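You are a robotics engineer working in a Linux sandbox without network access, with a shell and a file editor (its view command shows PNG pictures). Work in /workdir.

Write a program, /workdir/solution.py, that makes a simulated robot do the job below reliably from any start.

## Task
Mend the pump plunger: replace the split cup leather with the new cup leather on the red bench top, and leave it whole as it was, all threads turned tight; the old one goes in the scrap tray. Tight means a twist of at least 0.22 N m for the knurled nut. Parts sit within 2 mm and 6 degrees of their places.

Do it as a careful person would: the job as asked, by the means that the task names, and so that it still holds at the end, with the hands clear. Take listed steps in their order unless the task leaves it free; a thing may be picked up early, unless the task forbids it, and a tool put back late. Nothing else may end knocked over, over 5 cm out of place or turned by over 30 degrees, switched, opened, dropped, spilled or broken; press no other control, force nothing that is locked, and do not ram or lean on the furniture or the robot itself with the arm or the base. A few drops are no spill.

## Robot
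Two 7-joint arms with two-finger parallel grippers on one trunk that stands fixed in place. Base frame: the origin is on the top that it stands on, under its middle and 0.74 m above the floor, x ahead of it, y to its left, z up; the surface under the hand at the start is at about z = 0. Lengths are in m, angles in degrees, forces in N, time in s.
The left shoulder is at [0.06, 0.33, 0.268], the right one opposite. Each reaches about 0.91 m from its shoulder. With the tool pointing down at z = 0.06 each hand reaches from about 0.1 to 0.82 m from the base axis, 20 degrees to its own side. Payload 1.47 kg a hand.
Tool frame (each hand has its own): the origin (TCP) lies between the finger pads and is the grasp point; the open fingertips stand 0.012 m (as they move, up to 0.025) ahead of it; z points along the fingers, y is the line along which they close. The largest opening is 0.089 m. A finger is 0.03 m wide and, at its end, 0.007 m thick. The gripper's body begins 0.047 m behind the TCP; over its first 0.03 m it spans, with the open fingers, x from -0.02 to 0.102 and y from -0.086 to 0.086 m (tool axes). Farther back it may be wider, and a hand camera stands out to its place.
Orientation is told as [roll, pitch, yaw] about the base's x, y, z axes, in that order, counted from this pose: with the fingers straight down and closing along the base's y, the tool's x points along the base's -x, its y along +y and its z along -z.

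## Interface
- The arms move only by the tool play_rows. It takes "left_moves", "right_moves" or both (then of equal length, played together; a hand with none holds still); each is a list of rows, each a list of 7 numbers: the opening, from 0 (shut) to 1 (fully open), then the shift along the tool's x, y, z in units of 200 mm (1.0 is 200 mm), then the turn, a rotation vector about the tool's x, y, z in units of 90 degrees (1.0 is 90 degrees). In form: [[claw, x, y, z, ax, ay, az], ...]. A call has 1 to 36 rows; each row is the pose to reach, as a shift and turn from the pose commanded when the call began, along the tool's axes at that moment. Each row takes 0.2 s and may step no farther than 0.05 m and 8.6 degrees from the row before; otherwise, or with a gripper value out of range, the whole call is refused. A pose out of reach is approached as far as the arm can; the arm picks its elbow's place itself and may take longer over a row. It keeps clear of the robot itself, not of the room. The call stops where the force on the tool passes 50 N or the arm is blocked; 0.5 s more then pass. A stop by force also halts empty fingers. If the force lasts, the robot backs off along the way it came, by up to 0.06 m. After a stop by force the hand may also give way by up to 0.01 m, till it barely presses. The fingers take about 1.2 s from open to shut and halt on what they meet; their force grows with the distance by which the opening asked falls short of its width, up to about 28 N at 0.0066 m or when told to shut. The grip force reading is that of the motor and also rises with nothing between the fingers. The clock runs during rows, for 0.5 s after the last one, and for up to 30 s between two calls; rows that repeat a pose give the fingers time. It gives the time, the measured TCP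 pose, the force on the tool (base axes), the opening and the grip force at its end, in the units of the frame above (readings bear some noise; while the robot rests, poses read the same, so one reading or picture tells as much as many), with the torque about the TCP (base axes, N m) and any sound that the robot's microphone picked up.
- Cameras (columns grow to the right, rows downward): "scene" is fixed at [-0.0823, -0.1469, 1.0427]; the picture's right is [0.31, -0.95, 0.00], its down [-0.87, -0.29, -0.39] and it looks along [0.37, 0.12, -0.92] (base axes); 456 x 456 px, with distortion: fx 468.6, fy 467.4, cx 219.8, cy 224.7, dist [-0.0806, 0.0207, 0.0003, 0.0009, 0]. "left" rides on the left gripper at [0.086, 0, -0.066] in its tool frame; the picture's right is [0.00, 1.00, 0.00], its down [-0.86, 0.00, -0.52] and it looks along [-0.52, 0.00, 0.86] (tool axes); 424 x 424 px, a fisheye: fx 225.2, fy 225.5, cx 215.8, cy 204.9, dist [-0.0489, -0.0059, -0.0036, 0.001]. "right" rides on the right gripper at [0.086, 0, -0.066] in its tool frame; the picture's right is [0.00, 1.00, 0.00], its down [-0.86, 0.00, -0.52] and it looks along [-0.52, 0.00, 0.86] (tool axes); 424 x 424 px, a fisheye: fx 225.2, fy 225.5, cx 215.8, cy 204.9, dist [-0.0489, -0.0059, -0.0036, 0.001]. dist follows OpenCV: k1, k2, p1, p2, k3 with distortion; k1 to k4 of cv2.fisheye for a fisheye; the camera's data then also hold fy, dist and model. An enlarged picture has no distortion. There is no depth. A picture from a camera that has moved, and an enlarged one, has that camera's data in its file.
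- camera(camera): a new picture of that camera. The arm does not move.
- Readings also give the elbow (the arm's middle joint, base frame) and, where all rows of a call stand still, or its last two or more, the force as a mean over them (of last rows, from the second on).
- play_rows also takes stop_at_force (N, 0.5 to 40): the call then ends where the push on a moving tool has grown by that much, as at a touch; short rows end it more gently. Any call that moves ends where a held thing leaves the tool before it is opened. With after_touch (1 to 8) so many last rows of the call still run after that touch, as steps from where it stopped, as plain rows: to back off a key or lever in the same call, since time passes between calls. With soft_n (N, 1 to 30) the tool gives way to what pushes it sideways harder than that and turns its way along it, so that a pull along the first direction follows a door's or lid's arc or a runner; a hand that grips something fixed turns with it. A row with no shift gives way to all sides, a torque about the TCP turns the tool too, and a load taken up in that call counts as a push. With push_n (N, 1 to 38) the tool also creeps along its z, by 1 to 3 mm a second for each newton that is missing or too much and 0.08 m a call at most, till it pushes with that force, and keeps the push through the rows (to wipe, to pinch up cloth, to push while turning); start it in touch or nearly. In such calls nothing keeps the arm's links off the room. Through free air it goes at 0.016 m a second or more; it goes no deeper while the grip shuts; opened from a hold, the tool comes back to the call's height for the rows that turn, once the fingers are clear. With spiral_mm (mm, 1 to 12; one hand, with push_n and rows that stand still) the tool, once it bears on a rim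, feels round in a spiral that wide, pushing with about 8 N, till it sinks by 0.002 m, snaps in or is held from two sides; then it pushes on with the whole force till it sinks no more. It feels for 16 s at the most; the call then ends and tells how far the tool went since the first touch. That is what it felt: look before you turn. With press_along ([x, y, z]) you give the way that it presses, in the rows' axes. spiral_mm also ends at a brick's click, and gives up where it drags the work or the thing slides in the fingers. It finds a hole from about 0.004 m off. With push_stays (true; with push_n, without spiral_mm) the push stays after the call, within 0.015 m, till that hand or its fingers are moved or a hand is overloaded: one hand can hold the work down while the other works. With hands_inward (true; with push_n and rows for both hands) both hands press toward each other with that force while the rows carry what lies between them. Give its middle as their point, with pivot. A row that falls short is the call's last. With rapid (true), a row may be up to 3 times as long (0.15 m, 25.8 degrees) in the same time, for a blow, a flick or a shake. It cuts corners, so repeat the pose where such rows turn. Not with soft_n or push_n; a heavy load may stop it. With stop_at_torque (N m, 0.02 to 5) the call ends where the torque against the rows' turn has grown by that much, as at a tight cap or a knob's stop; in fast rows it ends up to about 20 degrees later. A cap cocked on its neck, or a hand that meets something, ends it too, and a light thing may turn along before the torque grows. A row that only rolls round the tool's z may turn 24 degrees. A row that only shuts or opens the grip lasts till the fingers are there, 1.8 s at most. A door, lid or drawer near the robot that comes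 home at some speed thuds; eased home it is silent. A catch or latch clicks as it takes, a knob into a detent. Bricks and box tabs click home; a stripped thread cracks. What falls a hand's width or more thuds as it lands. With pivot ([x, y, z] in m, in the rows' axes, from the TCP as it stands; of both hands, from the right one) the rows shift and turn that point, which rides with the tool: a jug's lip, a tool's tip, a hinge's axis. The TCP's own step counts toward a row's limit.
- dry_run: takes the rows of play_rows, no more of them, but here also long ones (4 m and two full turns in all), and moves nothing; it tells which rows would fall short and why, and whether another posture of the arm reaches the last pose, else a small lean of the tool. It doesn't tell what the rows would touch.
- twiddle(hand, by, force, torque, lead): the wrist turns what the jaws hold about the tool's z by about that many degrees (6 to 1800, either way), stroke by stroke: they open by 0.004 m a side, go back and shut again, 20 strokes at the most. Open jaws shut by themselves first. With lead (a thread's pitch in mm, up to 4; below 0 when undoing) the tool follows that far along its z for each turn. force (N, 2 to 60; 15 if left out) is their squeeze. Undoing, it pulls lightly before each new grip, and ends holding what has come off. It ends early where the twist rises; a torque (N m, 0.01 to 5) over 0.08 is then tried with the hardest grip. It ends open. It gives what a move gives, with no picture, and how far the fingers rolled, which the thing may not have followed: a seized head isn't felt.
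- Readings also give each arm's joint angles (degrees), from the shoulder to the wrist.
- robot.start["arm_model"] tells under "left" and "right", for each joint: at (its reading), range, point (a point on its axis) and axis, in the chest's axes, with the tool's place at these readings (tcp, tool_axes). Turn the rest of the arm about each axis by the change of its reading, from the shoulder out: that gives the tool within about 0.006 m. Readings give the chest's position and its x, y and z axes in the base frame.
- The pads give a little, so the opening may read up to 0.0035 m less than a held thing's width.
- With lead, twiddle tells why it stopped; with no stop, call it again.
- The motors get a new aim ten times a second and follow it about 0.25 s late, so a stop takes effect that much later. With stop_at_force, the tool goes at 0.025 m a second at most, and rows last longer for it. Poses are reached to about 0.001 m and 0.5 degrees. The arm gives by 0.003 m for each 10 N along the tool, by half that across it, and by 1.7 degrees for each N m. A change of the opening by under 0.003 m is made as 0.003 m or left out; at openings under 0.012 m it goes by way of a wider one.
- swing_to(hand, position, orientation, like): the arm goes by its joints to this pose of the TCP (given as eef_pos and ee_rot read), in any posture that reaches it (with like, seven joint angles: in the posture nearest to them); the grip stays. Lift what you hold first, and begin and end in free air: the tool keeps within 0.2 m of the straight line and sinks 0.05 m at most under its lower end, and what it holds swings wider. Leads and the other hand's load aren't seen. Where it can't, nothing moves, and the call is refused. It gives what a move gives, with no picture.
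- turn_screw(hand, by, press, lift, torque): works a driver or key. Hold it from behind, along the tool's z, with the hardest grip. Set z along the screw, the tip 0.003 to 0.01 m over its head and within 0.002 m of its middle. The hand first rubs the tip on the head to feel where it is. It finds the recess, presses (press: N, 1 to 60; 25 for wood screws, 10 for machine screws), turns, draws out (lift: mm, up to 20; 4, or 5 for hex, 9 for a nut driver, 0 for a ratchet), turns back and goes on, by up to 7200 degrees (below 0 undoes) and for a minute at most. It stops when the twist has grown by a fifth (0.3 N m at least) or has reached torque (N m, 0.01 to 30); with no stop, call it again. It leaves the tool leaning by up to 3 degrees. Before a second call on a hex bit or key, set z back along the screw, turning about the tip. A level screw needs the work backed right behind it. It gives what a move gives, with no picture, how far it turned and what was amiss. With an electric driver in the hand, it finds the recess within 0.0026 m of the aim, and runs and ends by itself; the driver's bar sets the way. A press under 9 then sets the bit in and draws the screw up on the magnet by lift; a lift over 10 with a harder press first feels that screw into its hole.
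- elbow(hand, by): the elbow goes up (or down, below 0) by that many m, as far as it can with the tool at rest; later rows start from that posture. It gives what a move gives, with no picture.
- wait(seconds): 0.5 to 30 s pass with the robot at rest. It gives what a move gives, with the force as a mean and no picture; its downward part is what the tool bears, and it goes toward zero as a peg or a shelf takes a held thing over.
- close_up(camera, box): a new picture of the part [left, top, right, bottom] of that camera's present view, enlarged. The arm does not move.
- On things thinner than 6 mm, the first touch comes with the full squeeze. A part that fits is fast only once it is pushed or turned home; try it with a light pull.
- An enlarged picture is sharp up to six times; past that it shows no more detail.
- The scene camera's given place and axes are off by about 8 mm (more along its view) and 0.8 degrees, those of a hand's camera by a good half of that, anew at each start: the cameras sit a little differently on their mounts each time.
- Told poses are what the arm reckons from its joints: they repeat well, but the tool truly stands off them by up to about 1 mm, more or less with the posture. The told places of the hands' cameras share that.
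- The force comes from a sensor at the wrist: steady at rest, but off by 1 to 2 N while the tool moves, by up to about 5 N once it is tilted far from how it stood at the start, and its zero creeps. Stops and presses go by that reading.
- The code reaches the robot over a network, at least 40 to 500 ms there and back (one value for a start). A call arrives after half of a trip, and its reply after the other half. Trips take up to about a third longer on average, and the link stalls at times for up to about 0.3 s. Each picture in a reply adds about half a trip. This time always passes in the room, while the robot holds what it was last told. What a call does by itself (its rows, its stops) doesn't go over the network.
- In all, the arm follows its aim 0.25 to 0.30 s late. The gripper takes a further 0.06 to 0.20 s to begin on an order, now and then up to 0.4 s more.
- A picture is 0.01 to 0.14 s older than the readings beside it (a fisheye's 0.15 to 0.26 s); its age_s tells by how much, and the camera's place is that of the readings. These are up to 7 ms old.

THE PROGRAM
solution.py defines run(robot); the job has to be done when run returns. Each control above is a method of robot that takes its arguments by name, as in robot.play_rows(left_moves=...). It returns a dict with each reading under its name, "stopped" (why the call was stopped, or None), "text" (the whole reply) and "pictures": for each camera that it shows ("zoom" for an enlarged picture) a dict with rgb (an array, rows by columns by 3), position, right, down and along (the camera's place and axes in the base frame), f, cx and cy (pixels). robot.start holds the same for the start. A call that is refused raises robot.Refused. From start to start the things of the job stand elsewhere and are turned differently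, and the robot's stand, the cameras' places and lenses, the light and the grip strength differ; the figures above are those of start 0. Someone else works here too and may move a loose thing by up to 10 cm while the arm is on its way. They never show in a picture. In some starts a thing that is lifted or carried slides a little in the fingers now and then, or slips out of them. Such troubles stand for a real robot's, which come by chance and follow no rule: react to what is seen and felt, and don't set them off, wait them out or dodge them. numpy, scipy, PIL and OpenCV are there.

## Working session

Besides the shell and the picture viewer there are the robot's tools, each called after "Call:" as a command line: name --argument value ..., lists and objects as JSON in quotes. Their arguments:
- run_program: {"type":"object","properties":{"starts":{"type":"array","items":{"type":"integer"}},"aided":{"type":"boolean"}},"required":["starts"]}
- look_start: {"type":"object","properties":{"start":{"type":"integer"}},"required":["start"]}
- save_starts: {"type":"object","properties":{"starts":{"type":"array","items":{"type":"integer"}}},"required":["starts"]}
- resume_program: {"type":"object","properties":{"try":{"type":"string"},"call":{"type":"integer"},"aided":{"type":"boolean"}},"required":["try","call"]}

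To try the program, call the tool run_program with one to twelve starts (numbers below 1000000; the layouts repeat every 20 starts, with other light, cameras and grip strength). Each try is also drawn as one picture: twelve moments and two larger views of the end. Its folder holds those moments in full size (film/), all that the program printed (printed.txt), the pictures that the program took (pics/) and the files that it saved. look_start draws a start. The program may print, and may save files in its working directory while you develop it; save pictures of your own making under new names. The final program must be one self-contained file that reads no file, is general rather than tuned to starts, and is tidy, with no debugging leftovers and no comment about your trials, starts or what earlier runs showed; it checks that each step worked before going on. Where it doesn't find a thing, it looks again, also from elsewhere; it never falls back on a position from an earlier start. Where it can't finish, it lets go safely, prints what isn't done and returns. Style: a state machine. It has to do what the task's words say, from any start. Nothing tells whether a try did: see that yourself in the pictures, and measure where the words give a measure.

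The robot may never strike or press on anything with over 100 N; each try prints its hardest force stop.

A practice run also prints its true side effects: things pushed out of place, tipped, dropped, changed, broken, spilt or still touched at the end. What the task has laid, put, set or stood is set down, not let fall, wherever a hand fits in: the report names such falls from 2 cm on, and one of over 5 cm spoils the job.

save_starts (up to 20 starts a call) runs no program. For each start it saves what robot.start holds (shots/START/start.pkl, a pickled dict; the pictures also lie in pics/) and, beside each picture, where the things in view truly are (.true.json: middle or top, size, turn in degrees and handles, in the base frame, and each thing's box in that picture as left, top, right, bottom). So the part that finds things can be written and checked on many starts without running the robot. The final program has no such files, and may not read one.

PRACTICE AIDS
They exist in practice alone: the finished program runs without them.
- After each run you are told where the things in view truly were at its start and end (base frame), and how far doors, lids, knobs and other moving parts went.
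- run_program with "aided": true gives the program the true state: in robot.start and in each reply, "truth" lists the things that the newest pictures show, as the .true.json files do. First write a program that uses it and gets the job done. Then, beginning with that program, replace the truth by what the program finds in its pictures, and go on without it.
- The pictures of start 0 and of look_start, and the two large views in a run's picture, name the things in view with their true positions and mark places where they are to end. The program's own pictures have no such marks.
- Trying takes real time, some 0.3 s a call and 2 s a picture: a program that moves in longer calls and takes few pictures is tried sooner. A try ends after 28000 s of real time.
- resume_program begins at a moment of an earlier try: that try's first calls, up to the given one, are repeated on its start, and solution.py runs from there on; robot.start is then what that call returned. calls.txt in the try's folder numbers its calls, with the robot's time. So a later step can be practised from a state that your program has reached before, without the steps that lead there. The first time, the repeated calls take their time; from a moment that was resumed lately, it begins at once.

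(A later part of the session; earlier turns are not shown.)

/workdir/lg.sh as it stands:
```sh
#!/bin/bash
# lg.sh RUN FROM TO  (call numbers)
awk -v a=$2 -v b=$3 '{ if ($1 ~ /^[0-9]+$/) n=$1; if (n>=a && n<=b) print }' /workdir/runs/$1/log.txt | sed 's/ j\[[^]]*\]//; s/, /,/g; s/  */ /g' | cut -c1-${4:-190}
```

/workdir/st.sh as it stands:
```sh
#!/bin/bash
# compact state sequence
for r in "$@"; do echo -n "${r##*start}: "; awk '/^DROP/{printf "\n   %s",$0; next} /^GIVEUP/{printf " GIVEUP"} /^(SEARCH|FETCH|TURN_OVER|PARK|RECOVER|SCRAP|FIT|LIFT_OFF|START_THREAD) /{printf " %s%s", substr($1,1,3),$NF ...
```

Call:
run_program --starts '[2000,2001,2002,2003,2004,2005,2006,2007,2008,2009,2010,2011]'

```text
start 2000: the program ran to its end; ended at 556 s after 314 calls; force stops 0; side effects: none; picture: runs/029_start2000/film.png
truly, at the start (base frame, m): brass spacer middle [0.22, -0.05, 0.085], turned -90.0 degrees; cup leather middle [0.22, -0.05, 0.094], turned -90.0 degrees; iron follower middle [0.22, -0.05, 0.109], turned -90.0 degrees; fibre washer middle [0.22, -0.05, 0.119], turned -90.0 degrees; knurled nut middle [0.22, -0.05, 0.129], turned -90.0 degrees; split cup leather middle [0.22, -0.05, 0.064], turned -90.0 degrees; plunger scrap top [0.23, -0.25, 0.004], turned -90.0 degrees; plunger leaflet middle [0.501, 0.054, 0.133], turned -97.0 degrees
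truly, at the end (base frame, m): cup leather middle [0.22, -0.05, 0.064], turned 110.0 degrees; brass spacer middle [0.22, -0.05, 0.085], turned -91.0 degrees; cup leather middle [0.22, -0.05, 0.094], turned -92.0 degrees; iron follower middle [0.22, -0.05, 0.109], turned -44.0 degrees; fibre washer middle [0.22, -0.05, 0.119], turned -94.0 degrees; knurled nut middle [0.22, -0.05, 0.129], turned 50.0 degrees; split cup leather middle [0.235, -0.255, 0.012], turned -146.0 degrees; plunger scrap top [0.23, -0.25, 0.004], turned -90.0 degrees; scrap tray middle [0.23, -0.25, 0.014], turned -90.0 degrees; plunger leaflet middle [0.501, 0.054, 0.133], turned -97.0 degrees
The plunger is mended.

start 2001: the program ran to its end; ended at 610 s after 319 calls; force stops 0; side effects: none; picture: runs/029_start2001/film.png
truly, at the start (base frame, m): cup leather middle [0.357, 0.334, 0.008], turned -137.0 degrees; brass spacer middle [0.332, 0.163, 0.085], turned -135.0 degrees; cup leather middle [0.332, 0.163, 0.094], turned -135.0 degrees; iron follower middle [0.332, 0.163, 0.109], turned -135.0 degrees; fibre washer middle [0.332, 0.163, 0.119], turned -135.0 degrees; knurled nut middle [0.332, 0.163, 0.129], turned -135.0 degrees; split cup leather middle [0.332, 0.163, 0.064], turned -135.0 degrees; plunger scrap top [0.198, 0.014, 0.004], turned -135.0 degrees; plunger leaflet middle [0.57, 0.08, 0.133], turned -120.0 degrees; scrap tray middle [0.198, 0.014, 0.014], turned -135.0 degrees
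truly, at the end (base frame, m): cup leather middle [0.333, 0.163, 0.064], turned -180.0 degrees; brass spacer middle [0.333, 0.163, 0.085], turned -17.0 degrees; cup leather middle [0.333, 0.162, 0.094], turned -148.0 degrees; iron follower middle [0.333, 0.162, 0.109], turned -140.0 degrees; fibre washer middle [0.333, 0.162, 0.119], turned -142.0 degrees; knurled nut middle [0.332, 0.163, 0.129], turned 28.0 degrees; split cup leather middle [0.196, 0.012, 0.012], turned -150.0 degrees; plunger scrap top [0.198, 0.014, 0.004], turned -135.0 degrees; plunger leaflet middle [0.57, 0.08, 0.133], turned -120.0 degrees; scrap tray middle [0.198, 0.014, 0.014], turned -135.0 degrees
The plunger is mended.

start 2002: the program ran to its end; ended at 671 s after 328 calls; force stops 0; side effects: none; picture: runs/029_start2002/film.png
truly, at the start (base frame, m): cup leather middle [0.271, 0.262, 0.008], turned -90.0 degrees; brass spacer middle [0.403, 0.234, 0.085], turned -135.0 degrees; cup leather middle [0.403, 0.234, 0.094], turned -135.0 degrees; iron follower middle [0.403, 0.234, 0.109], turned -135.0 degrees; fibre washer middle [0.403, 0.234, 0.119], turned -135.0 degrees; knurled nut middle [0.403, 0.234, 0.129], turned -135.0 degrees; split cup leather middle [0.403, 0.234, 0.064], turned -135.0 degrees; plunger scrap top [0.269, 0.085, 0.004], turned -135.0 degrees; plunger leaflet middle [0.575, 0.071, 0.133], turned -133.0 degrees; scrap tray middle [0.269, 0.085, 0.014], turned -135.0 degrees
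truly, at the end (base frame, m): cup leather middle [0.403, 0.234, 0.064], turned -50.0 degrees; brass spacer middle [0.403, 0.234, 0.085], turned -150.0 degrees; cup leather middle [0.403, 0.233, 0.094], turned -129.0 degrees; iron follower middle [0.403, 0.233, 0.109], turned -70.0 degrees; fibre washer middle [0.403, 0.233, 0.119], turned -143.0 degrees; knurled nut middle [0.403, 0.234, 0.129], turned 18.0 degrees; split cup leather middle [0.266, 0.083, 0.012], turned -170.0 degrees; plunger scrap top [0.269, 0.085, 0.004], turned -135.0 degrees; plunger leaflet middle [0.575, 0.071, 0.133], turned -133.0 degrees; scrap tray middle [0.269, 0.085, 0.014], turned -135.0 degrees
The plunger is mended.

start 2003: the program ran to its end; ended at 613 s after 357 calls; force stops 0; side effects: none; picture: runs/029_start2003/film.png
truly, at the start (base frame, m): cup leather middle [0.193, 0.142, 0.008], turned -172.0 degrees; brass spacer middle [0.17, 0.0, 0.085], turned -90.0 degrees; cup leather middle [0.17, 0.0, 0.094], turned -90.0 degrees; iron follower middle [0.17, 0.0, 0.109], turned -90.0 degrees; fibre washer middle [0.17, 0.0, 0.119], turned -90.0 degrees; knurled nut middle [0.17, 0.0, 0.129], turned -90.0 degrees; split cup leather middle [0.17, 0.0, 0.064], turned -90.0 degrees; plunger scrap top [0.18, -0.2, 0.004], turned -90.0 degrees; plunger leaflet middle [0.49, 0.012, 0.133], turned -105.0 degrees; scrap tray middle [0.18, -0.2, 0.014], turned -90.0 degrees
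truly, at the end (base frame, m): cup leather middle [0.17, 0.0, 0.064], turned -150.0 degrees; brass spacer middle [0.17, 0.0, 0.085], turned 178.0 degrees; cup leather middle [0.17, 0.0, 0.094], turned -93.0 degrees; iron follower middle [0.17, -0.001, 0.109], turned -93.0 degrees; fibre washer middle [0.17, -0.001, 0.119], turned 134.0 degrees; knurled nut middle [0.17, 0.0, 0.129], turned 69.0 degrees; split cup leather middle [0.177, -0.201, 0.012], turned -66.0 degrees; plunger scrap top [0.18, -0.2, 0.004], turned -90.0 degrees; scrap tray middle [0.18, -0.2, 0.014], turned -90.0 degrees; plunger leaflet middle [0.49, 0.012, 0.133], turned -105.0 degrees
The iron follower left the fingers.
The fibre washer left the fingers.
The plunger is mended.

start 2004: the program ran to its end; ended at 701 s after 354 calls; force stops 0; side effects: none; picture: runs/029_start2004/film.png
truly, at the start (base frame, m): cup leather middle [0.298, 0.232, 0.008], turned -129.0 degrees; brass spacer middle [0.262, 0.092, 0.085], turned -135.0 degrees; cup leather middle [0.262, 0.092, 0.094], turned -135.0 degrees; iron follower middle [0.262, 0.092, 0.109], turned -135.0 degrees; fibre washer middle [0.262, 0.092, 0.119], turned -135.0 degrees; knurled nut middle [0.262, 0.092, 0.129], turned -135.0 degrees; split cup leather middle [0.262, 0.092, 0.064], turned -135.0 degrees; plunger scrap top [0.127, -0.057, 0.004], turned -135.0 degrees; plunger leaflet middle [0.53, 0.05, 0.133], turned -139.0 degrees
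truly, at the end (base frame, m): cup leather middle [0.262, 0.092, 0.064], turned -77.0 degrees; brass spacer middle [0.261, 0.092, 0.085], turned -136.0 degrees; cup leather middle [0.261, 0.092, 0.094], turned -133.0 degrees; iron follower middle [0.261, 0.091, 0.109], turned -135.0 degrees; fibre washer middle [0.262, 0.091, 0.119], turned 140.0 degrees; knurled nut middle [0.262, 0.092, 0.129], turned 12.0 degrees; split cup leather middle [0.126, -0.06, 0.012], turned -145.0 degrees; plunger scrap top [0.127, -0.057, 0.004], turned -135.0 degrees; plunger leaflet middle [0.53, 0.05, 0.133], turned -139.0 degrees; scrap tray middle [0.127, -0.057, 0.014], turned -135.0 degrees
The cup leather left the fingers.
The plunger is mended.

start 2005: the program ran to its end; ended at 683 s after 333 calls; force stops 0; side effects: none; picture: runs/029_start2005/film.png
truly, at the start (base frame, m): cup leather middle [0.377, 0.213, 0.008], turned -169.0 degrees; brass spacer middle [0.262, 0.092, 0.085], turned -135.0 degrees; cup leather middle [0.262, 0.092, 0.094], turned -135.0 degrees; iron follower middle [0.262, 0.092, 0.109], turned -135.0 degrees; fibre washer middle [0.262, 0.092, 0.119], turned -135.0 degrees; knurled nut middle [0.262, 0.092, 0.129], turned -135.0 degrees; split cup leather middle [0.262, 0.092, 0.064], turned -135.0 degrees; plunger scrap top [0.127, -0.057, 0.004], turned -135.0 degrees; plunger leaflet middle [0.566, -0.018, 0.133], turned -156.0 degrees
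truly, at the end (base frame, m): cup leather middle [0.262, 0.092, 0.064], turned 162.0 degrees; brass spacer middle [0.262, 0.092, 0.085], turned -137.0 degrees; cup leather middle [0.262, 0.092, 0.094], turned -139.0 degrees; iron follower middle [0.262, 0.092, 0.109], turned -139.0 degrees; fibre washer middle [0.262, 0.091, 0.119], turned 149.0 degrees; knurled nut middle [0.262, 0.092, 0.129], turned 131.0 degrees; split cup leather middle [0.128, -0.061, 0.012], turned -145.0 degrees; plunger scrap top [0.127, -0.057, 0.004], turned -135.0 degrees; scrap tray middle [0.127, -0.057, 0.014], turned -135.0 degrees; plunger leaflet middle [0.566, -0.018, 0.133], turned -156.0 degrees
The iron follower left the fingers.
The plunger is mended.

start 2006: the program ran to its end; ended at 625 s after 320 calls; force stops 0; side effects: none; picture: runs/029_start2006/film.png
truly, at the start (base frame, m): cup leather middle [0.221, 0.094, 0.008], turned -147.0 degrees; brass spacer middle [0.27, -0.1, 0.085], turned -90.0 degrees; cup leather middle [0.27, -0.1, 0.094], turned -90.0 degrees; iron follower middle [0.27, -0.1, 0.109], turned -90.0 degrees; fibre washer middle [0.27, -0.1, 0.119], turned -90.0 degrees; knurled nut middle [0.27, -0.1, 0.129], turned -90.0 degrees; split cup leather middle [0.27, -0.1, 0.064], turned -90.0 degrees; plunger scrap top [0.28, -0.3, 0.004], turned -90.0 degrees; plunger leaflet middle [0.522, 0.047, 0.133], turned -106.0 degrees; scrap tray middle [0.28, -0.3, 0.014], turned -90.0 degrees
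truly, at the end (base frame, m): cup leather middle [0.27, -0.1, 0.064], turned -149.0 degrees; brass spacer middle [0.27, -0.1, 0.085], turned -82.0 degrees; cup leather middle [0.27, -0.1, 0.094], turned -93.0 degrees; iron follower middle [0.27, -0.1, 0.109], turned -94.0 degrees; fibre washer middle [0.271, -0.099, 0.119], turned -95.0 degrees; knurled nut middle [0.27, -0.1, 0.129], turned -26.0 degrees; split cup leather middle [0.286, -0.306, 0.012], turned -142.0 degrees; plunger scrap top [0.28, -0.3, 0.004], turned -90.0 degrees; scrap tray middle [0.28, -0.3, 0.014], turned -90.0 degrees; plunger leaflet middle [0.522, 0.047, 0.133], turned -106.0 degrees
The plunger is mended.

start 2007: the program ran to its end; ended at 560 s after 320 calls; force stops 0; side effects: none; picture: runs/029_start2007/film.png
truly, at the start (base frame, m): cup leather middle [0.112, 0.073, 0.008], turned -53.0 degrees; brass spacer middle [0.22, 0.0, 0.085], turned -90.0 degrees; cup leather middle [0.22, 0.0, 0.094], turned -90.0 degrees; iron follower middle [0.22, 0.0, 0.109], turned -90.0 degrees; fibre washer middle [0.22, 0.0, 0.119], turned -90.0 degrees; knurled nut middle [0.22, 0.0, 0.129], turned -90.0 degrees; split cup leather middle [0.22, 0.0, 0.064], turned -90.0 degrees; plunger scrap top [0.23, -0.2, 0.004], turned -90.0 degrees; plunger leaflet middle [0.512, 0.159, 0.133], turned -90.0 degrees; scrap tray middle [0.23, -0.2, 0.014], turned -90.0 degrees
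truly, at the end (base frame, m): cup leather middle [0.22, 0.0, 0.064], turned -54.0 degrees; cup leather middle [0.22, 0.001, 0.094], turned -92.0 degrees; iron follower middle [0.22, 0.0, 0.109], turned -94.0 degrees; fibre washer middle [0.22, 0.001, 0.119], turned -95.0 degrees; knurled nut middle [0.22, 0.0, 0.129], turned 53.0 degrees; split cup leather middle [0.229, -0.202, 0.012], turned -157.0 degrees; plunger scrap top [0.23, -0.2, 0.004], turned -90.0 degrees; scrap tray middle [0.23, -0.2, 0.014], turned -90.0 degrees; plunger leaflet middle [0.512, 0.159, 0.133], turned -90.0 degrees
The plunger is mended.

start 2008: the program ran to its end; ended at 566 s after 325 calls; force stops 0; side effects: none; picture: runs/029_start2008/film.png
truly, at the start (base frame, m): cup leather middle [0.291, 0.157, 0.008], turned -163.0 degrees; brass spacer middle [0.22, 0.05, 0.085], turned -90.0 degrees; cup leather middle [0.22, 0.05, 0.094], turned -90.0 degrees; iron follower middle [0.22, 0.05, 0.109], turned -90.0 degrees; fibre washer middle [0.22, 0.05, 0.119], turned -90.0 degrees; knurled nut middle [0.22, 0.05, 0.129], turned -90.0 degrees; split cup leather middle [0.22, 0.05, 0.064], turned -90.0 degrees; plunger scrap top [0.23, -0.15, 0.004], turned -90.0 degrees; plunger leaflet middle [0.535, 0.123, 0.133], turned -92.0 degrees; scrap tray middle [0.23, -0.15, 0.014], turned -90.0 degrees
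truly, at the end (base frame, m): cup leather middle [0.22, 0.05, 0.064], turned 108.0 degrees; brass spacer middle [0.221, 0.05, 0.085], turned -112.0 degrees; cup leather middle [0.22, 0.05, 0.094], turned -93.0 degrees; iron follower middle [0.22, 0.049, 0.109], turned -123.0 degrees; fibre washer middle [0.22, 0.049, 0.119], turned -94.0 degrees; knurled nut middle [0.22, 0.05, 0.129], turned 63.0 degrees; split cup leather middle [0.23, -0.156, 0.012], turned -53.0 degrees; plunger scrap top [0.23, -0.15, 0.004], turned -90.0 degrees; scrap tray middle [0.23, -0.15, 0.014], turned -90.0 degrees; plunger leaflet middle [0.535, 0.123, 0.133], turned -92.0 degrees
The plunger is mended.

start 2009: the program ran to its end; ended at 595 s after 336 calls; force stops 0; side effects: none; picture: runs/029_start2009/film.png
truly, at the start (base frame, m): cup leather middle [0.149, 0.081, 0.008], turned -130.0 degrees; brass spacer middle [0.262, -0.092, 0.085], turned -45.0 degrees; cup leather middle [0.262, -0.092, 0.094], turned -45.0 degrees; iron follower middle [0.262, -0.092, 0.109], turned -45.0 degrees; fibre washer middle [0.262, -0.092, 0.119], turned -45.0 degrees; knurled nut middle [0.262, -0.092, 0.129], turned -45.0 degrees; split cup leather middle [0.262, -0.092, 0.064], turned -45.0 degrees; plunger scrap top [0.41, -0.226, 0.004], turned -45.0 degrees; plunger leaflet middle [0.462, 0.025, 0.133], turned -55.0 degrees; scrap tray middle [0.41, -0.226, 0.014], turned -45.0 degrees
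truly, at the end (base frame, m): cup leather middle [0.262, -0.092, 0.064], turned -149.0 degrees; brass spacer middle [0.261, -0.091, 0.085], turned -47.0 degrees; cup leather middle [0.261, -0.092, 0.094], turned 72.0 degrees; iron follower middle [0.262, -0.091, 0.109], turned -29.0 degrees; fibre washer middle [0.262, -0.091, 0.119], turned -71.0 degrees; knurled nut middle [0.262, -0.092, 0.129], turned 112.0 degrees; split cup leather middle [0.41, -0.222, 0.012], turned -58.0 degrees; plunger scrap top [0.41, -0.226, 0.004], turned -45.0 degrees; plunger leaflet middle [0.462, 0.025, 0.133], turned -55.0 degrees; scrap tray middle [0.41, -0.226, 0.014], turned -45.0 degrees
The plunger is mended.

start 2010: the program ran to its end; ended at 606 s after 316 calls; force stops 0; side effects: none; picture: runs/029_start2010/film.png
truly, at the start (base frame, m): cup leather middle [0.215, 0.216, 0.008], turned -170.0 degrees; brass spacer middle [0.22, 0.05, 0.085], turned -90.0 degrees; cup leather middle [0.22, 0.05, 0.094], turned -90.0 degrees; iron follower middle [0.22, 0.05, 0.109], turned -90.0 degrees; fibre washer middle [0.22, 0.05, 0.119], turned -90.0 degrees; knurled nut middle [0.22, 0.05, 0.129], turned -90.0 degrees; split cup leather middle [0.22, 0.05, 0.064], turned -90.0 degrees; plunger scrap top [0.23, -0.15, 0.004], turned -90.0 degrees; plunger leaflet middle [0.5, 0.087, 0.133], turned -77.0 degrees
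truly, at the end (base frame, m): cup leather middle [0.22, 0.05, 0.064], turned 157.0 degrees; brass spacer middle [0.22, 0.05, 0.085], turned -93.0 degrees; cup leather middle [0.22, 0.05, 0.094], turned 103.0 degrees; iron follower middle [0.22, 0.05, 0.109], turned -124.0 degrees; fibre washer middle [0.22, 0.049, 0.119], turned -96.0 degrees; knurled nut middle [0.22, 0.05, 0.129], turned 59.0 degrees; split cup leather middle [0.227, -0.151, 0.012], turned -51.0 degrees; plunger scrap top [0.23, -0.15, 0.004], turned -90.0 degrees; plunger leaflet middle [0.5, 0.087, 0.133], turned -77.0 degrees; scrap tray middle [0.23, -0.15, 0.014], turned -90.0 degrees
The plunger is mended.

start 2011: the program ran to its end; ended at 615 s after 369 calls; force stops 0; side effects: none; picture: runs/029_start2011/film.png
truly, at the start (base frame, m): cup leather middle [0.173, 0.289, 0.008], turned -62.0 degrees; brass spacer middle [0.22, 0.05, 0.085], turned -90.0 degrees; cup leather middle [0.22, 0.05, 0.094], turned -90.0 degrees; iron follower middle [0.22, 0.05, 0.109], turned -90.0 degrees; fibre washer middle [0.22, 0.05, 0.119], turned -90.0 degrees; knurled nut middle [0.22, 0.05, 0.129], turned -90.0 degrees; split cup leather middle [0.22, 0.05, 0.064], turned -90.0 degrees; plunger scrap top [0.23, -0.15, 0.004], turned -90.0 degrees; plunger leaflet middle [0.51, 0.078, 0.133], turned -104.0 degrees; scrap tray middle [0.23, -0.15, 0.014], turned -90.0 degrees
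truly, at the end (base frame, m): cup leather middle [0.22, 0.05, 0.064], turned 27.0 degrees; brass spacer middle [0.092, 0.099, 0.013], turned -120.0 degrees; cup leather middle [0.28, 0.17, 0.008], turned -91.0 degrees; iron follower middle [0.12, -0.051, 0.008], turned -161.0 degrees; fibre washer middle [0.32, -0.051, 0.002], turned 1.0 degrees; knurled nut middle [0.32, 0.05, 0.008], turned -47.0 degrees; split cup leather middle [0.229, -0.15, 0.012], turned -150.0 degrees; plunger scrap top [0.23, -0.15, 0.004], turned -90.0 degrees; scrap tray middle [0.23, -0.15, 0.014], turned -90.0 degrees; plunger leaflet middle [0.51, 0.078, 0.133], turned -104.0 degrees
Stopped: the step PARK keeps failing. Not done: the plunger is not put together with the new leather, the nut is not known to be tight.
```

```bash
cd /workdir; ./st.sh runs/029_start2011; cat runs/029_start2011/printed.txt; n=$(grep "^FETCH brass" runs/029_start2011/log.txt | head -1 | awk '{print $NF}'); ./lg.sh 029_start2011 $((n-40)) $((n+45)) 200
```

```text
2011:  PAR108 LIF113 PAR118 LIF123 PAR128 LIF133 PAR138 LIF143 PAR148 LIF154 SCR159 FET168 PAR175 FET202 FIT210 FET225 PAR233 FET238 PAR245 FET250 PAR257 FET262 PAR269 FET274 PAR281 FET286 PAR293 FET298 PAR305 FET310 PAR317 FET322 PAR329 FET334 PAR341 FET346 PAR353 FET358 PAR365
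Stopped: the step PARK keeps failing. Not done: the plunger is not put together with the new leather, the nut is not known to be tight.
 185 dry right hand would fall short: row 5,6,7,8,9,10,11 (row 5: the arm is stretched; short by 0.022 m and 14.0
 186 dry right hand would fall short: row 5,6,7,8,9,10,11,12,13 (row 5: the arm is stretched; short by 0.017 m 
 187 dry right hand would fall short: row 5,6,7,8,9,10,11,12,13,14 (row 5: the arm is stretched; short by 0.01
 188 dry right hand would fall short: row 4,5,6,7,8,9,10,11 (row 4: the arm is stretched; short by 0.007 m and 5
 189 dry right hand would fall short: row 5,6,7,8,9,10,11,12 (row 5: the arm is stretched; short by 0.021 m and 
 190 dry right hand would fall short: row 4,5,6,7,8,9,10 (row 4: the arm is stretched; short by 0.01 m and 6.0 de
 191 dry right hand would fall short: row 4,5,6,7,8,9,10 (row 4: the arm is stretched; short by 0.005 m and 3.0 d
 192 dry right hand would fall short: row 4,5,6,7,8,9,10 (row 4: the arm is stretched; short by 0.013 m and 7.0 d
 193 dry right hand would fall short: row 4,5,6,7,8,9,10 (row 4: the arm is stretched; short by 0.008 m and 4.0 d
 194 dry right hand would fall short: row 5,6,7,8,9,10,11,12,13 (row 5: the arm is stretched; short by 0.02 m a
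 195 dry right hand would fall short: row 5,6,7,8,9,10,11,12,13 (row 5: the arm is stretched; short by 0.019 m 
 196 dry every row is in reach
 197 [324.1] r p[0.071,-0.1355,0.0895] r[0.2,-13.0,149.9] F[-0.4,0.8,0.2] Mz0.02 g0.0541 
 198 [324.9] r p[0.0711,-0.1355,0.0896] r[0.2,-13.1,149.9] F[-0.7,0.8,0.2] Mz0.02 g0.0541 E r0.1 t-1.1 z-0.0
 199 [325.9] elbow r p[0.0712,-0.1355,0.0895] r[0.2,-13.0,149.9] F[-0.7,0.8,0.1] Mz0.02 g0.0541 ['right hand out of reach,approached as far as the arm can: row 1']
 200 [330.9] r p[0.0594,-0.1288,0.035] r[0.2,-13.0,149.9] F[-0.3,0.6,0.4] Mz0.01 g0.0541 [4] STOP 20 E r0.6 t-0.1 z0.0
 201 [332.2] r p[0.0596,-0.1287,0.0349] r[0.2,-13.0,149.8] F[-0.3,0.6,0.5] Mz0.01 g0.0699 
 202 [333.8] r p[0.07,-0.135,0.0898] r[-0.1,-13.1,149.9] F[-0.7,0.5,0.5] Mz0.0 g0.0699 E r0.6 t0.0 z0.2
DECIDE cup leather @ 202
FETCH cup leather @ 202
 203 [334.9] r p[0.0697,-0.1351,0.0898] r[-0.1,-13.2,149.9] F[-0.7,0.6,0.7] Mz0.01 g0.0649 
 204 dry every row is in reach
 205 [337.0] r p[0.0604,-0.1299,0.0797] r[-0.1,-0.4,149.7] F[-0.1,0.0,0.6] Mz-0.01 g0.0649 E r0.1 t-0.0 z0.3
 206 [338.8] elbow r p[0.0607,-0.13,0.0794] r[-0.2,-0.2,150.1] F[-0.3,0.3,0.6] Mz0.0 g0.0649 ['right hand out of reach,approached as far as the arm can: row 1']
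 207 close_up
 FIT level cup leather [61.5,-130.4,8.1] t 0 az 19 exp [60.4,-130.0,8.0] m 0.91 c 1.0
 FIT level cup leather [69.4,-133.7,7.9] t 180 az -34 exp [60.4,-130.0,8.0] m 0.37 c 0.56
 208 [342.4] r p[0.0616,-0.1305,0.0252] r[0.0,-0.1,150.1] F[-0.7,0.1,0.8] Mz0.0 g0.0649 [6] E r-0.1 t-0.1 z0.8
 209 [344.6] r p[0.0616,-0.1307,0.0251] r[-0.1,-0.1,150.0] F[-0.5,0.3,1.2] Mz0.0 g0.0536 
 210 [346.2] r p[0.0614,-0.1307,0.0449] r[0.0,-0.1,150.1] F[0.0,0.2,0.2] Mz0.0 g0.0536 [15] E r-0.3 t0.1 z0.5
FIT cup leather @ 210
 211 close_up
 FIT held cup leather [61.4,-130.7,27.7] t 0 az 124 exp [61.4,-130.7,28.5] m 0.84 c 0.99
 212 [351.7] r p[0.2206,0.0501,0.1719] r[-0.1,-0.1,-112.9] F[-0.5,0.0,0.7] Mz0.0 g0.0536 E r0.2 t-0.1 z-0.3
 213 [353.3] elbow r p[0.2199,0.0504,0.1727] r[-0.2,-0.1,-112.9] F[-0.5,0.4,0.5] Mz0.0 g0.0536 ['right hand out of reach,approached as far as the arm can: row 1']
 214 [359.0] r p[0.2205,0.0506,0.1282] r[-0.1,-0.1,-112.9] F[-0.2,0.5,0.5] Mz0.0 g0.0536 [4] STOP 26 E r0.6 t0.2 z0.0
 215 [360.3] r p[0.2206,0.0504,0.1314] r[-0.1,-0.1,-112.9] F[0.0,0.3,0.3] Mz0.0 g0.0536 E r0.5 t-0.0 z0.2
 216 close_up
 FIT held cup leather [220.5,50.3,114.1] t 0 az -138 exp [220.6,50.4,114.2] m 0.77 c 1.0
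 217 [362.6] r p[0.2212,0.05,0.1282] r[-0.1,-0.1,-112.9] F[-0.9,0.2,1.5] Mz0.0 g0.0536 [4] STOP 5 ( E r-0.2 t0.3 z0.0
 218 [363.8] r p[0.221,0.0502,0.1309] r[-0.1,-0.2,-112.9] F[-2.6,-0.8,-0.2] Mz0.0 g0.0536 E r-0.1 t0.5 z-0.3
 219 close_up
 FIT held cup leather [220.9,50.2,113.8] t 0 az -124 exp [220.9,50.1,113.6] m 0.78 c 0.99
 220 [370.0] r p[0.2198,0.0502,0.0853] r[-0.1,-0.1,-112.9] F[-0.3,0.3,0.2] Mz0.01 g0.0536 [4] E r0.3 t-0.3 z-0.2
 221 [371.2] r p[0.2199,0.0501,0.0852] r[-0.1,-0.1,-112.9] F[-0.3,0.3,0.4] Mz0.0 g0.0697 
 222 [372.5] r p[0.2201,0.0503,0.1698] r[-0.1,0.0,-112.9] F[-0.4,0.7,0.4] Mz0.0 g0.0697 E r0.5 t-0.5 z-0.2
 223 [373.8] r p[0.2211,0.0501,0.1697] r[-0.1,-0.1,-112.9] F[-0.2,0.4,0.5] Mz0.0 g0.0697 E r0.4 t-0.6 z-0.3
 224 [374.7] elbow r p[0.221,0.05,0.1696] r[-0.1,-0.1,-112.9] F[-0.2,0.5,0.5] Mz0.0 g0.0697 ['right hand out of reach,approached as far as the arm can: row 1']
 225 close_up
 FIT level cup leather [220.0,50.4,63.9] t 0 az 107 exp [220.4,50.0,64.0] m 0.83 c 0.98
DECIDE cup leather @ 225
FETCH brass spacer @ 225
 226 [376.5] r p[0.221,0.05,0.1696] r[-0.1,-0.1,-112.9] F[-0.3,0.5,0.5] Mz0.0 g0.0557 
 227 dry every row is in reach
 228 [379.6] r p[0.0952,0.1013,0.0819] r[0.2,-14.8,-142.7] F[-0.6,0.3,0.1] Mz0.02 g0.0557 E r0.1 t-0.1 z-0.1
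 229 [380.8] elbow r p[0.0952,0.1012,0.0821] r[0.2,-14.8,-142.7] F[-0.8,0.4,0.3] Mz0.03 g0.0557 ['right hand out of reach,approached as far as the arm can: row 1']
 230 close_up
 FIT level brass spacer [79.0,89.5,13.5] t 0 az -131 exp [80.4,90.0,13.0] m 0.88 c 0.99
 FIT level brass spacer [79.4,89.8,12.6] t 180 az -136 exp [80.4,90.0,13.0] m 0.64 c 1.0
 231 [384.4] r p[0.0826,0.0922,0.0286] r[0.2,-14.9,-142.7] F[-0.8,0.9,0.1] Mz0.04 g0.0557 [6] E r0.2 t-0.2 z-0.3
 232 [386.1] r p[0.0825,0.0922,0.0288] r[0.1,-14.8,-142.6] F[-0.7,0.7,0.3] Mz0.03 g0.0453 
 233 [389.2] r p[0.0944,0.1009,0.0823] r[0.1,-14.8,-142.6] F[-0.8,0.6,-2.5] Mz0.04 g0.0453 [15] E r0.3 t-0.7 z0.3
PARK brass spacer @ 233
 234 dry every row is in reach
 235 [390.5] r p[0.095,0.1014,0.0823] r[0.1,-14.8,-142.6] F[-0.8,0.5,-2.4] Mz0.03 g0.0453 E r0.2 t0.1 z0.3
 236 [395.2] r p[0.0839,0.0927,0.029] r[0.1,-14.8,-142.6] F[-1.0,0.5,-2.4] Mz0.03 g0.0453 [4] STOP 20 E r0.1 t-0.1 z0.0
 237 [396.4] r p[0.0839,0.0929,0.0291] r[0.1,-14.8,-142.6] F[-0.9,0.8,0.1] Mz0.05 g0.0607 
 238 [397.5] r p[0.0954,0.1007,0.0816] r[-0.1,-15.1,-142.7] F[-0.8,0.8,-0.4] Mz0.04 g0.0607 E r-0.5 t-0.3 z-0.4
DECIDE brass spacer @ 238
FETCH brass spacer @ 238
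 239 [398.7] r p[0.0953,0.1012,0.0816] r[-0.1,-15.2,-142.7] F[-0.9,0.7,0.0] Mz0.04 g0.0557 
 240 dry every row is in reach
 241 [399.7] r p[0.0953,0.1012,0.0816] r[-0.1,-15.2,-142.7] F[-0.9,0.7,0.0] Mz0.03 g0.0557 E r0.0 t-0.2 z-0.4
 242 close_up
 FIT level brass spacer [80.4,90.2,13.4] t 0 az -146 exp [80.4,90.0,13.0] m 0.89 c 0.99
 FIT level brass spacer [80.9,90.6,12.6] t 180 az -138 exp [80.4,90.0,13.0] m 0.62 c 1.0
 243 [403.3] r p[0.0839,0.093,0.0289] r[-0.1,-15.2,-142.6] F[-0.8,0.3,0.2] Mz0.03 g0.0557 [6] E r0.2 t-0.1 z0.0
 244 [405.3] r p[0.0841,0.0928,0.029] r[0.0,-15.2,-142.7] F[-0.6,0.2,0.4] Mz0.03 g0.0453 
 245 [408.3] r p[0.0954,0.1013,0.082] r[0.0,-15.2,-142.7] F[-0.7,0.5,-2.5] Mz0.02 g0.0453 [15] E r-0.1 t-0.3 z0.0
PARK brass spacer @ 245
 246 dry every row is in reach
 247 [409.6] r p[0.0953,0.1011,0.0818] r[0.0,-15.2,-142.7] F[-0.6,0.4,-2.6] Mz0.02 g0.0453 E r-0.1 t-0.2 z-0.2
 248 [414.3] r p[0.0842,0.0927,0.0289] r[0.0,-15.2,-142.7] F[-0.6,0.5,-2.5] Mz0.02 g0.0453 [4] STOP 20 E r0.2 t-0.4 z0.0
 249 [415.6] r p[0.0842,0.0928,0.029] r[0.0,-15.2,-142.7] F[-0.7,0.6,-0.1] Mz0.02 g0.0607 
 250 [416.6] r p[0.0952,0.1008,0.0826] r[-0.1,-15.1,-142.7] F[-0.8,0.9,0.2] Mz0.04 g0.0607 E r-0.4 t-0.1 z0.6
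DECIDE brass spacer @ 250
FETCH brass spacer @ 250
 251 [417.9] r p[0.095,0.1013,0.0823] r[-0.1,-15.1,-142.7] F[-0.6,0.5,-0.1] Mz0.02 g0.0557 
 252 dry every row is in reach
 253 [418.9] r p[0.095,0.1013,0.0823] r[-0.1,-15.1,-142.7] F[-0.6,0.5,-0.1] Mz0.02 g0.0557 E r0.1 t0.1 z0.3
 254 close_up
 FIT level brass spacer [80.6,90.5,13.5] t 0 az -152 exp [80.4,90.0,13.0] m 0.9 c 0.98
 FIT level brass spacer [81.0,90.8,12.7] t 180 az -133 exp [80.4,90.0,13.0] m 0.63 c 0.99
 255 [422.5] r p[0.084,0.0931,0.029] r[-0.1,-15.1,-142.7] F[-0.6,0.5,0.6] Mz0.02 g0.0557 [6] E r0.0 t-0.0 z0.1
 256 [424.5] r p[0.0842,0.0932,0.0291] r[-0.1,-15.1,-142.7] F[-0.8,0.9,0.3] Mz0.03 g0.0453 
 257 [427.5] r p[0.0957,0.1014,0.0817] r[-0.1,-15.0,-142.8] F[-0.8,0.6,-2.5] Mz0.03 g0.0453 [15] E r-0.2 t-0.4 z-0.3
PARK brass spacer @ 257
 258 dry every row is in reach
 259 [428.8] r p[0.0955,0.1014,0.0819] r[-0.1,-15.0,-142.7] F[-0.7,0.5,-2.5] Mz0.03 g0.0453 E r0.3 t-0.4 z-0.1
 260 [433.4] r p[0.0835,0.0924,0.0288] r[-0.1,-15.1,-142.8] F[-0.8,0.3,-2.1] Mz0.02 g0.0453 [4] STOP 20 E r-0.2 t0.3 z0.0
 261 [434.7] r p[0.0835,0.0925,0.0289] r[-0.1,-15.0,-142.7] F[-0.7,0.4,0.4] Mz0.01 g0.0607 
 262 [435.8] r p[0.0953,0.1001,0.0827] r[-0.1,-15.0,-142.8] F[-0.8,0.8,0.3] Mz0.04 g0.0607 E r-1.1 t-0.3 z0.7
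DECIDE brass spacer @ 262
FETCH brass spacer @ 262
 263 [437.0] r p[0.0954,0.1004,0.0827] r[-0.1,-15.0,-142.8] F[-0.8,0.6,0.1] Mz0.02 g0.0557 
 264 dry every row is in reach
 265 [438.1] r p[0.0954,0.1005,0.0827] r[-0.1,-15.0,-142.8] F[-0.7,0.6,0.1] Mz0.03 g0.0557 E r-0.7 t-0.4 z0.7
 266 close_up
 FIT level brass spacer [80.1,89.7,13.8] t 0 az 163 exp [80.4,90.0,13.0] m 0.89 c 0.99
 FIT level brass spacer [80.5,90.1,12.9] t 180 az -137 exp [80.4,90.0,13.0] m 0.62 c 1.0
 267 [441.6] r p[0.0833,0.0921,0.0288] r[-0.1,-15.0,-142.8] F[-0.8,0.5,-0.1] Mz0.02 g0.0557 [6] E r-0.2 t0.2 z-0.1
 268 [443.6] r p[0.0831,0.0921,0.0288] r[0.0,-15.0,-142.8] F[-0.8,0.6,-0.2] Mz0.04 g0.0453 
 269 [446.6] r p[0.0944,0.1003,0.0816] r[0.0,-15.0,-142.8] F[-0.6,0.3,-2.3] Mz0.02 g0.0453 [15] E r-0.6 t0.4 z-0.4
PARK brass spacer @ 269
 270 dry every row is in reach
```

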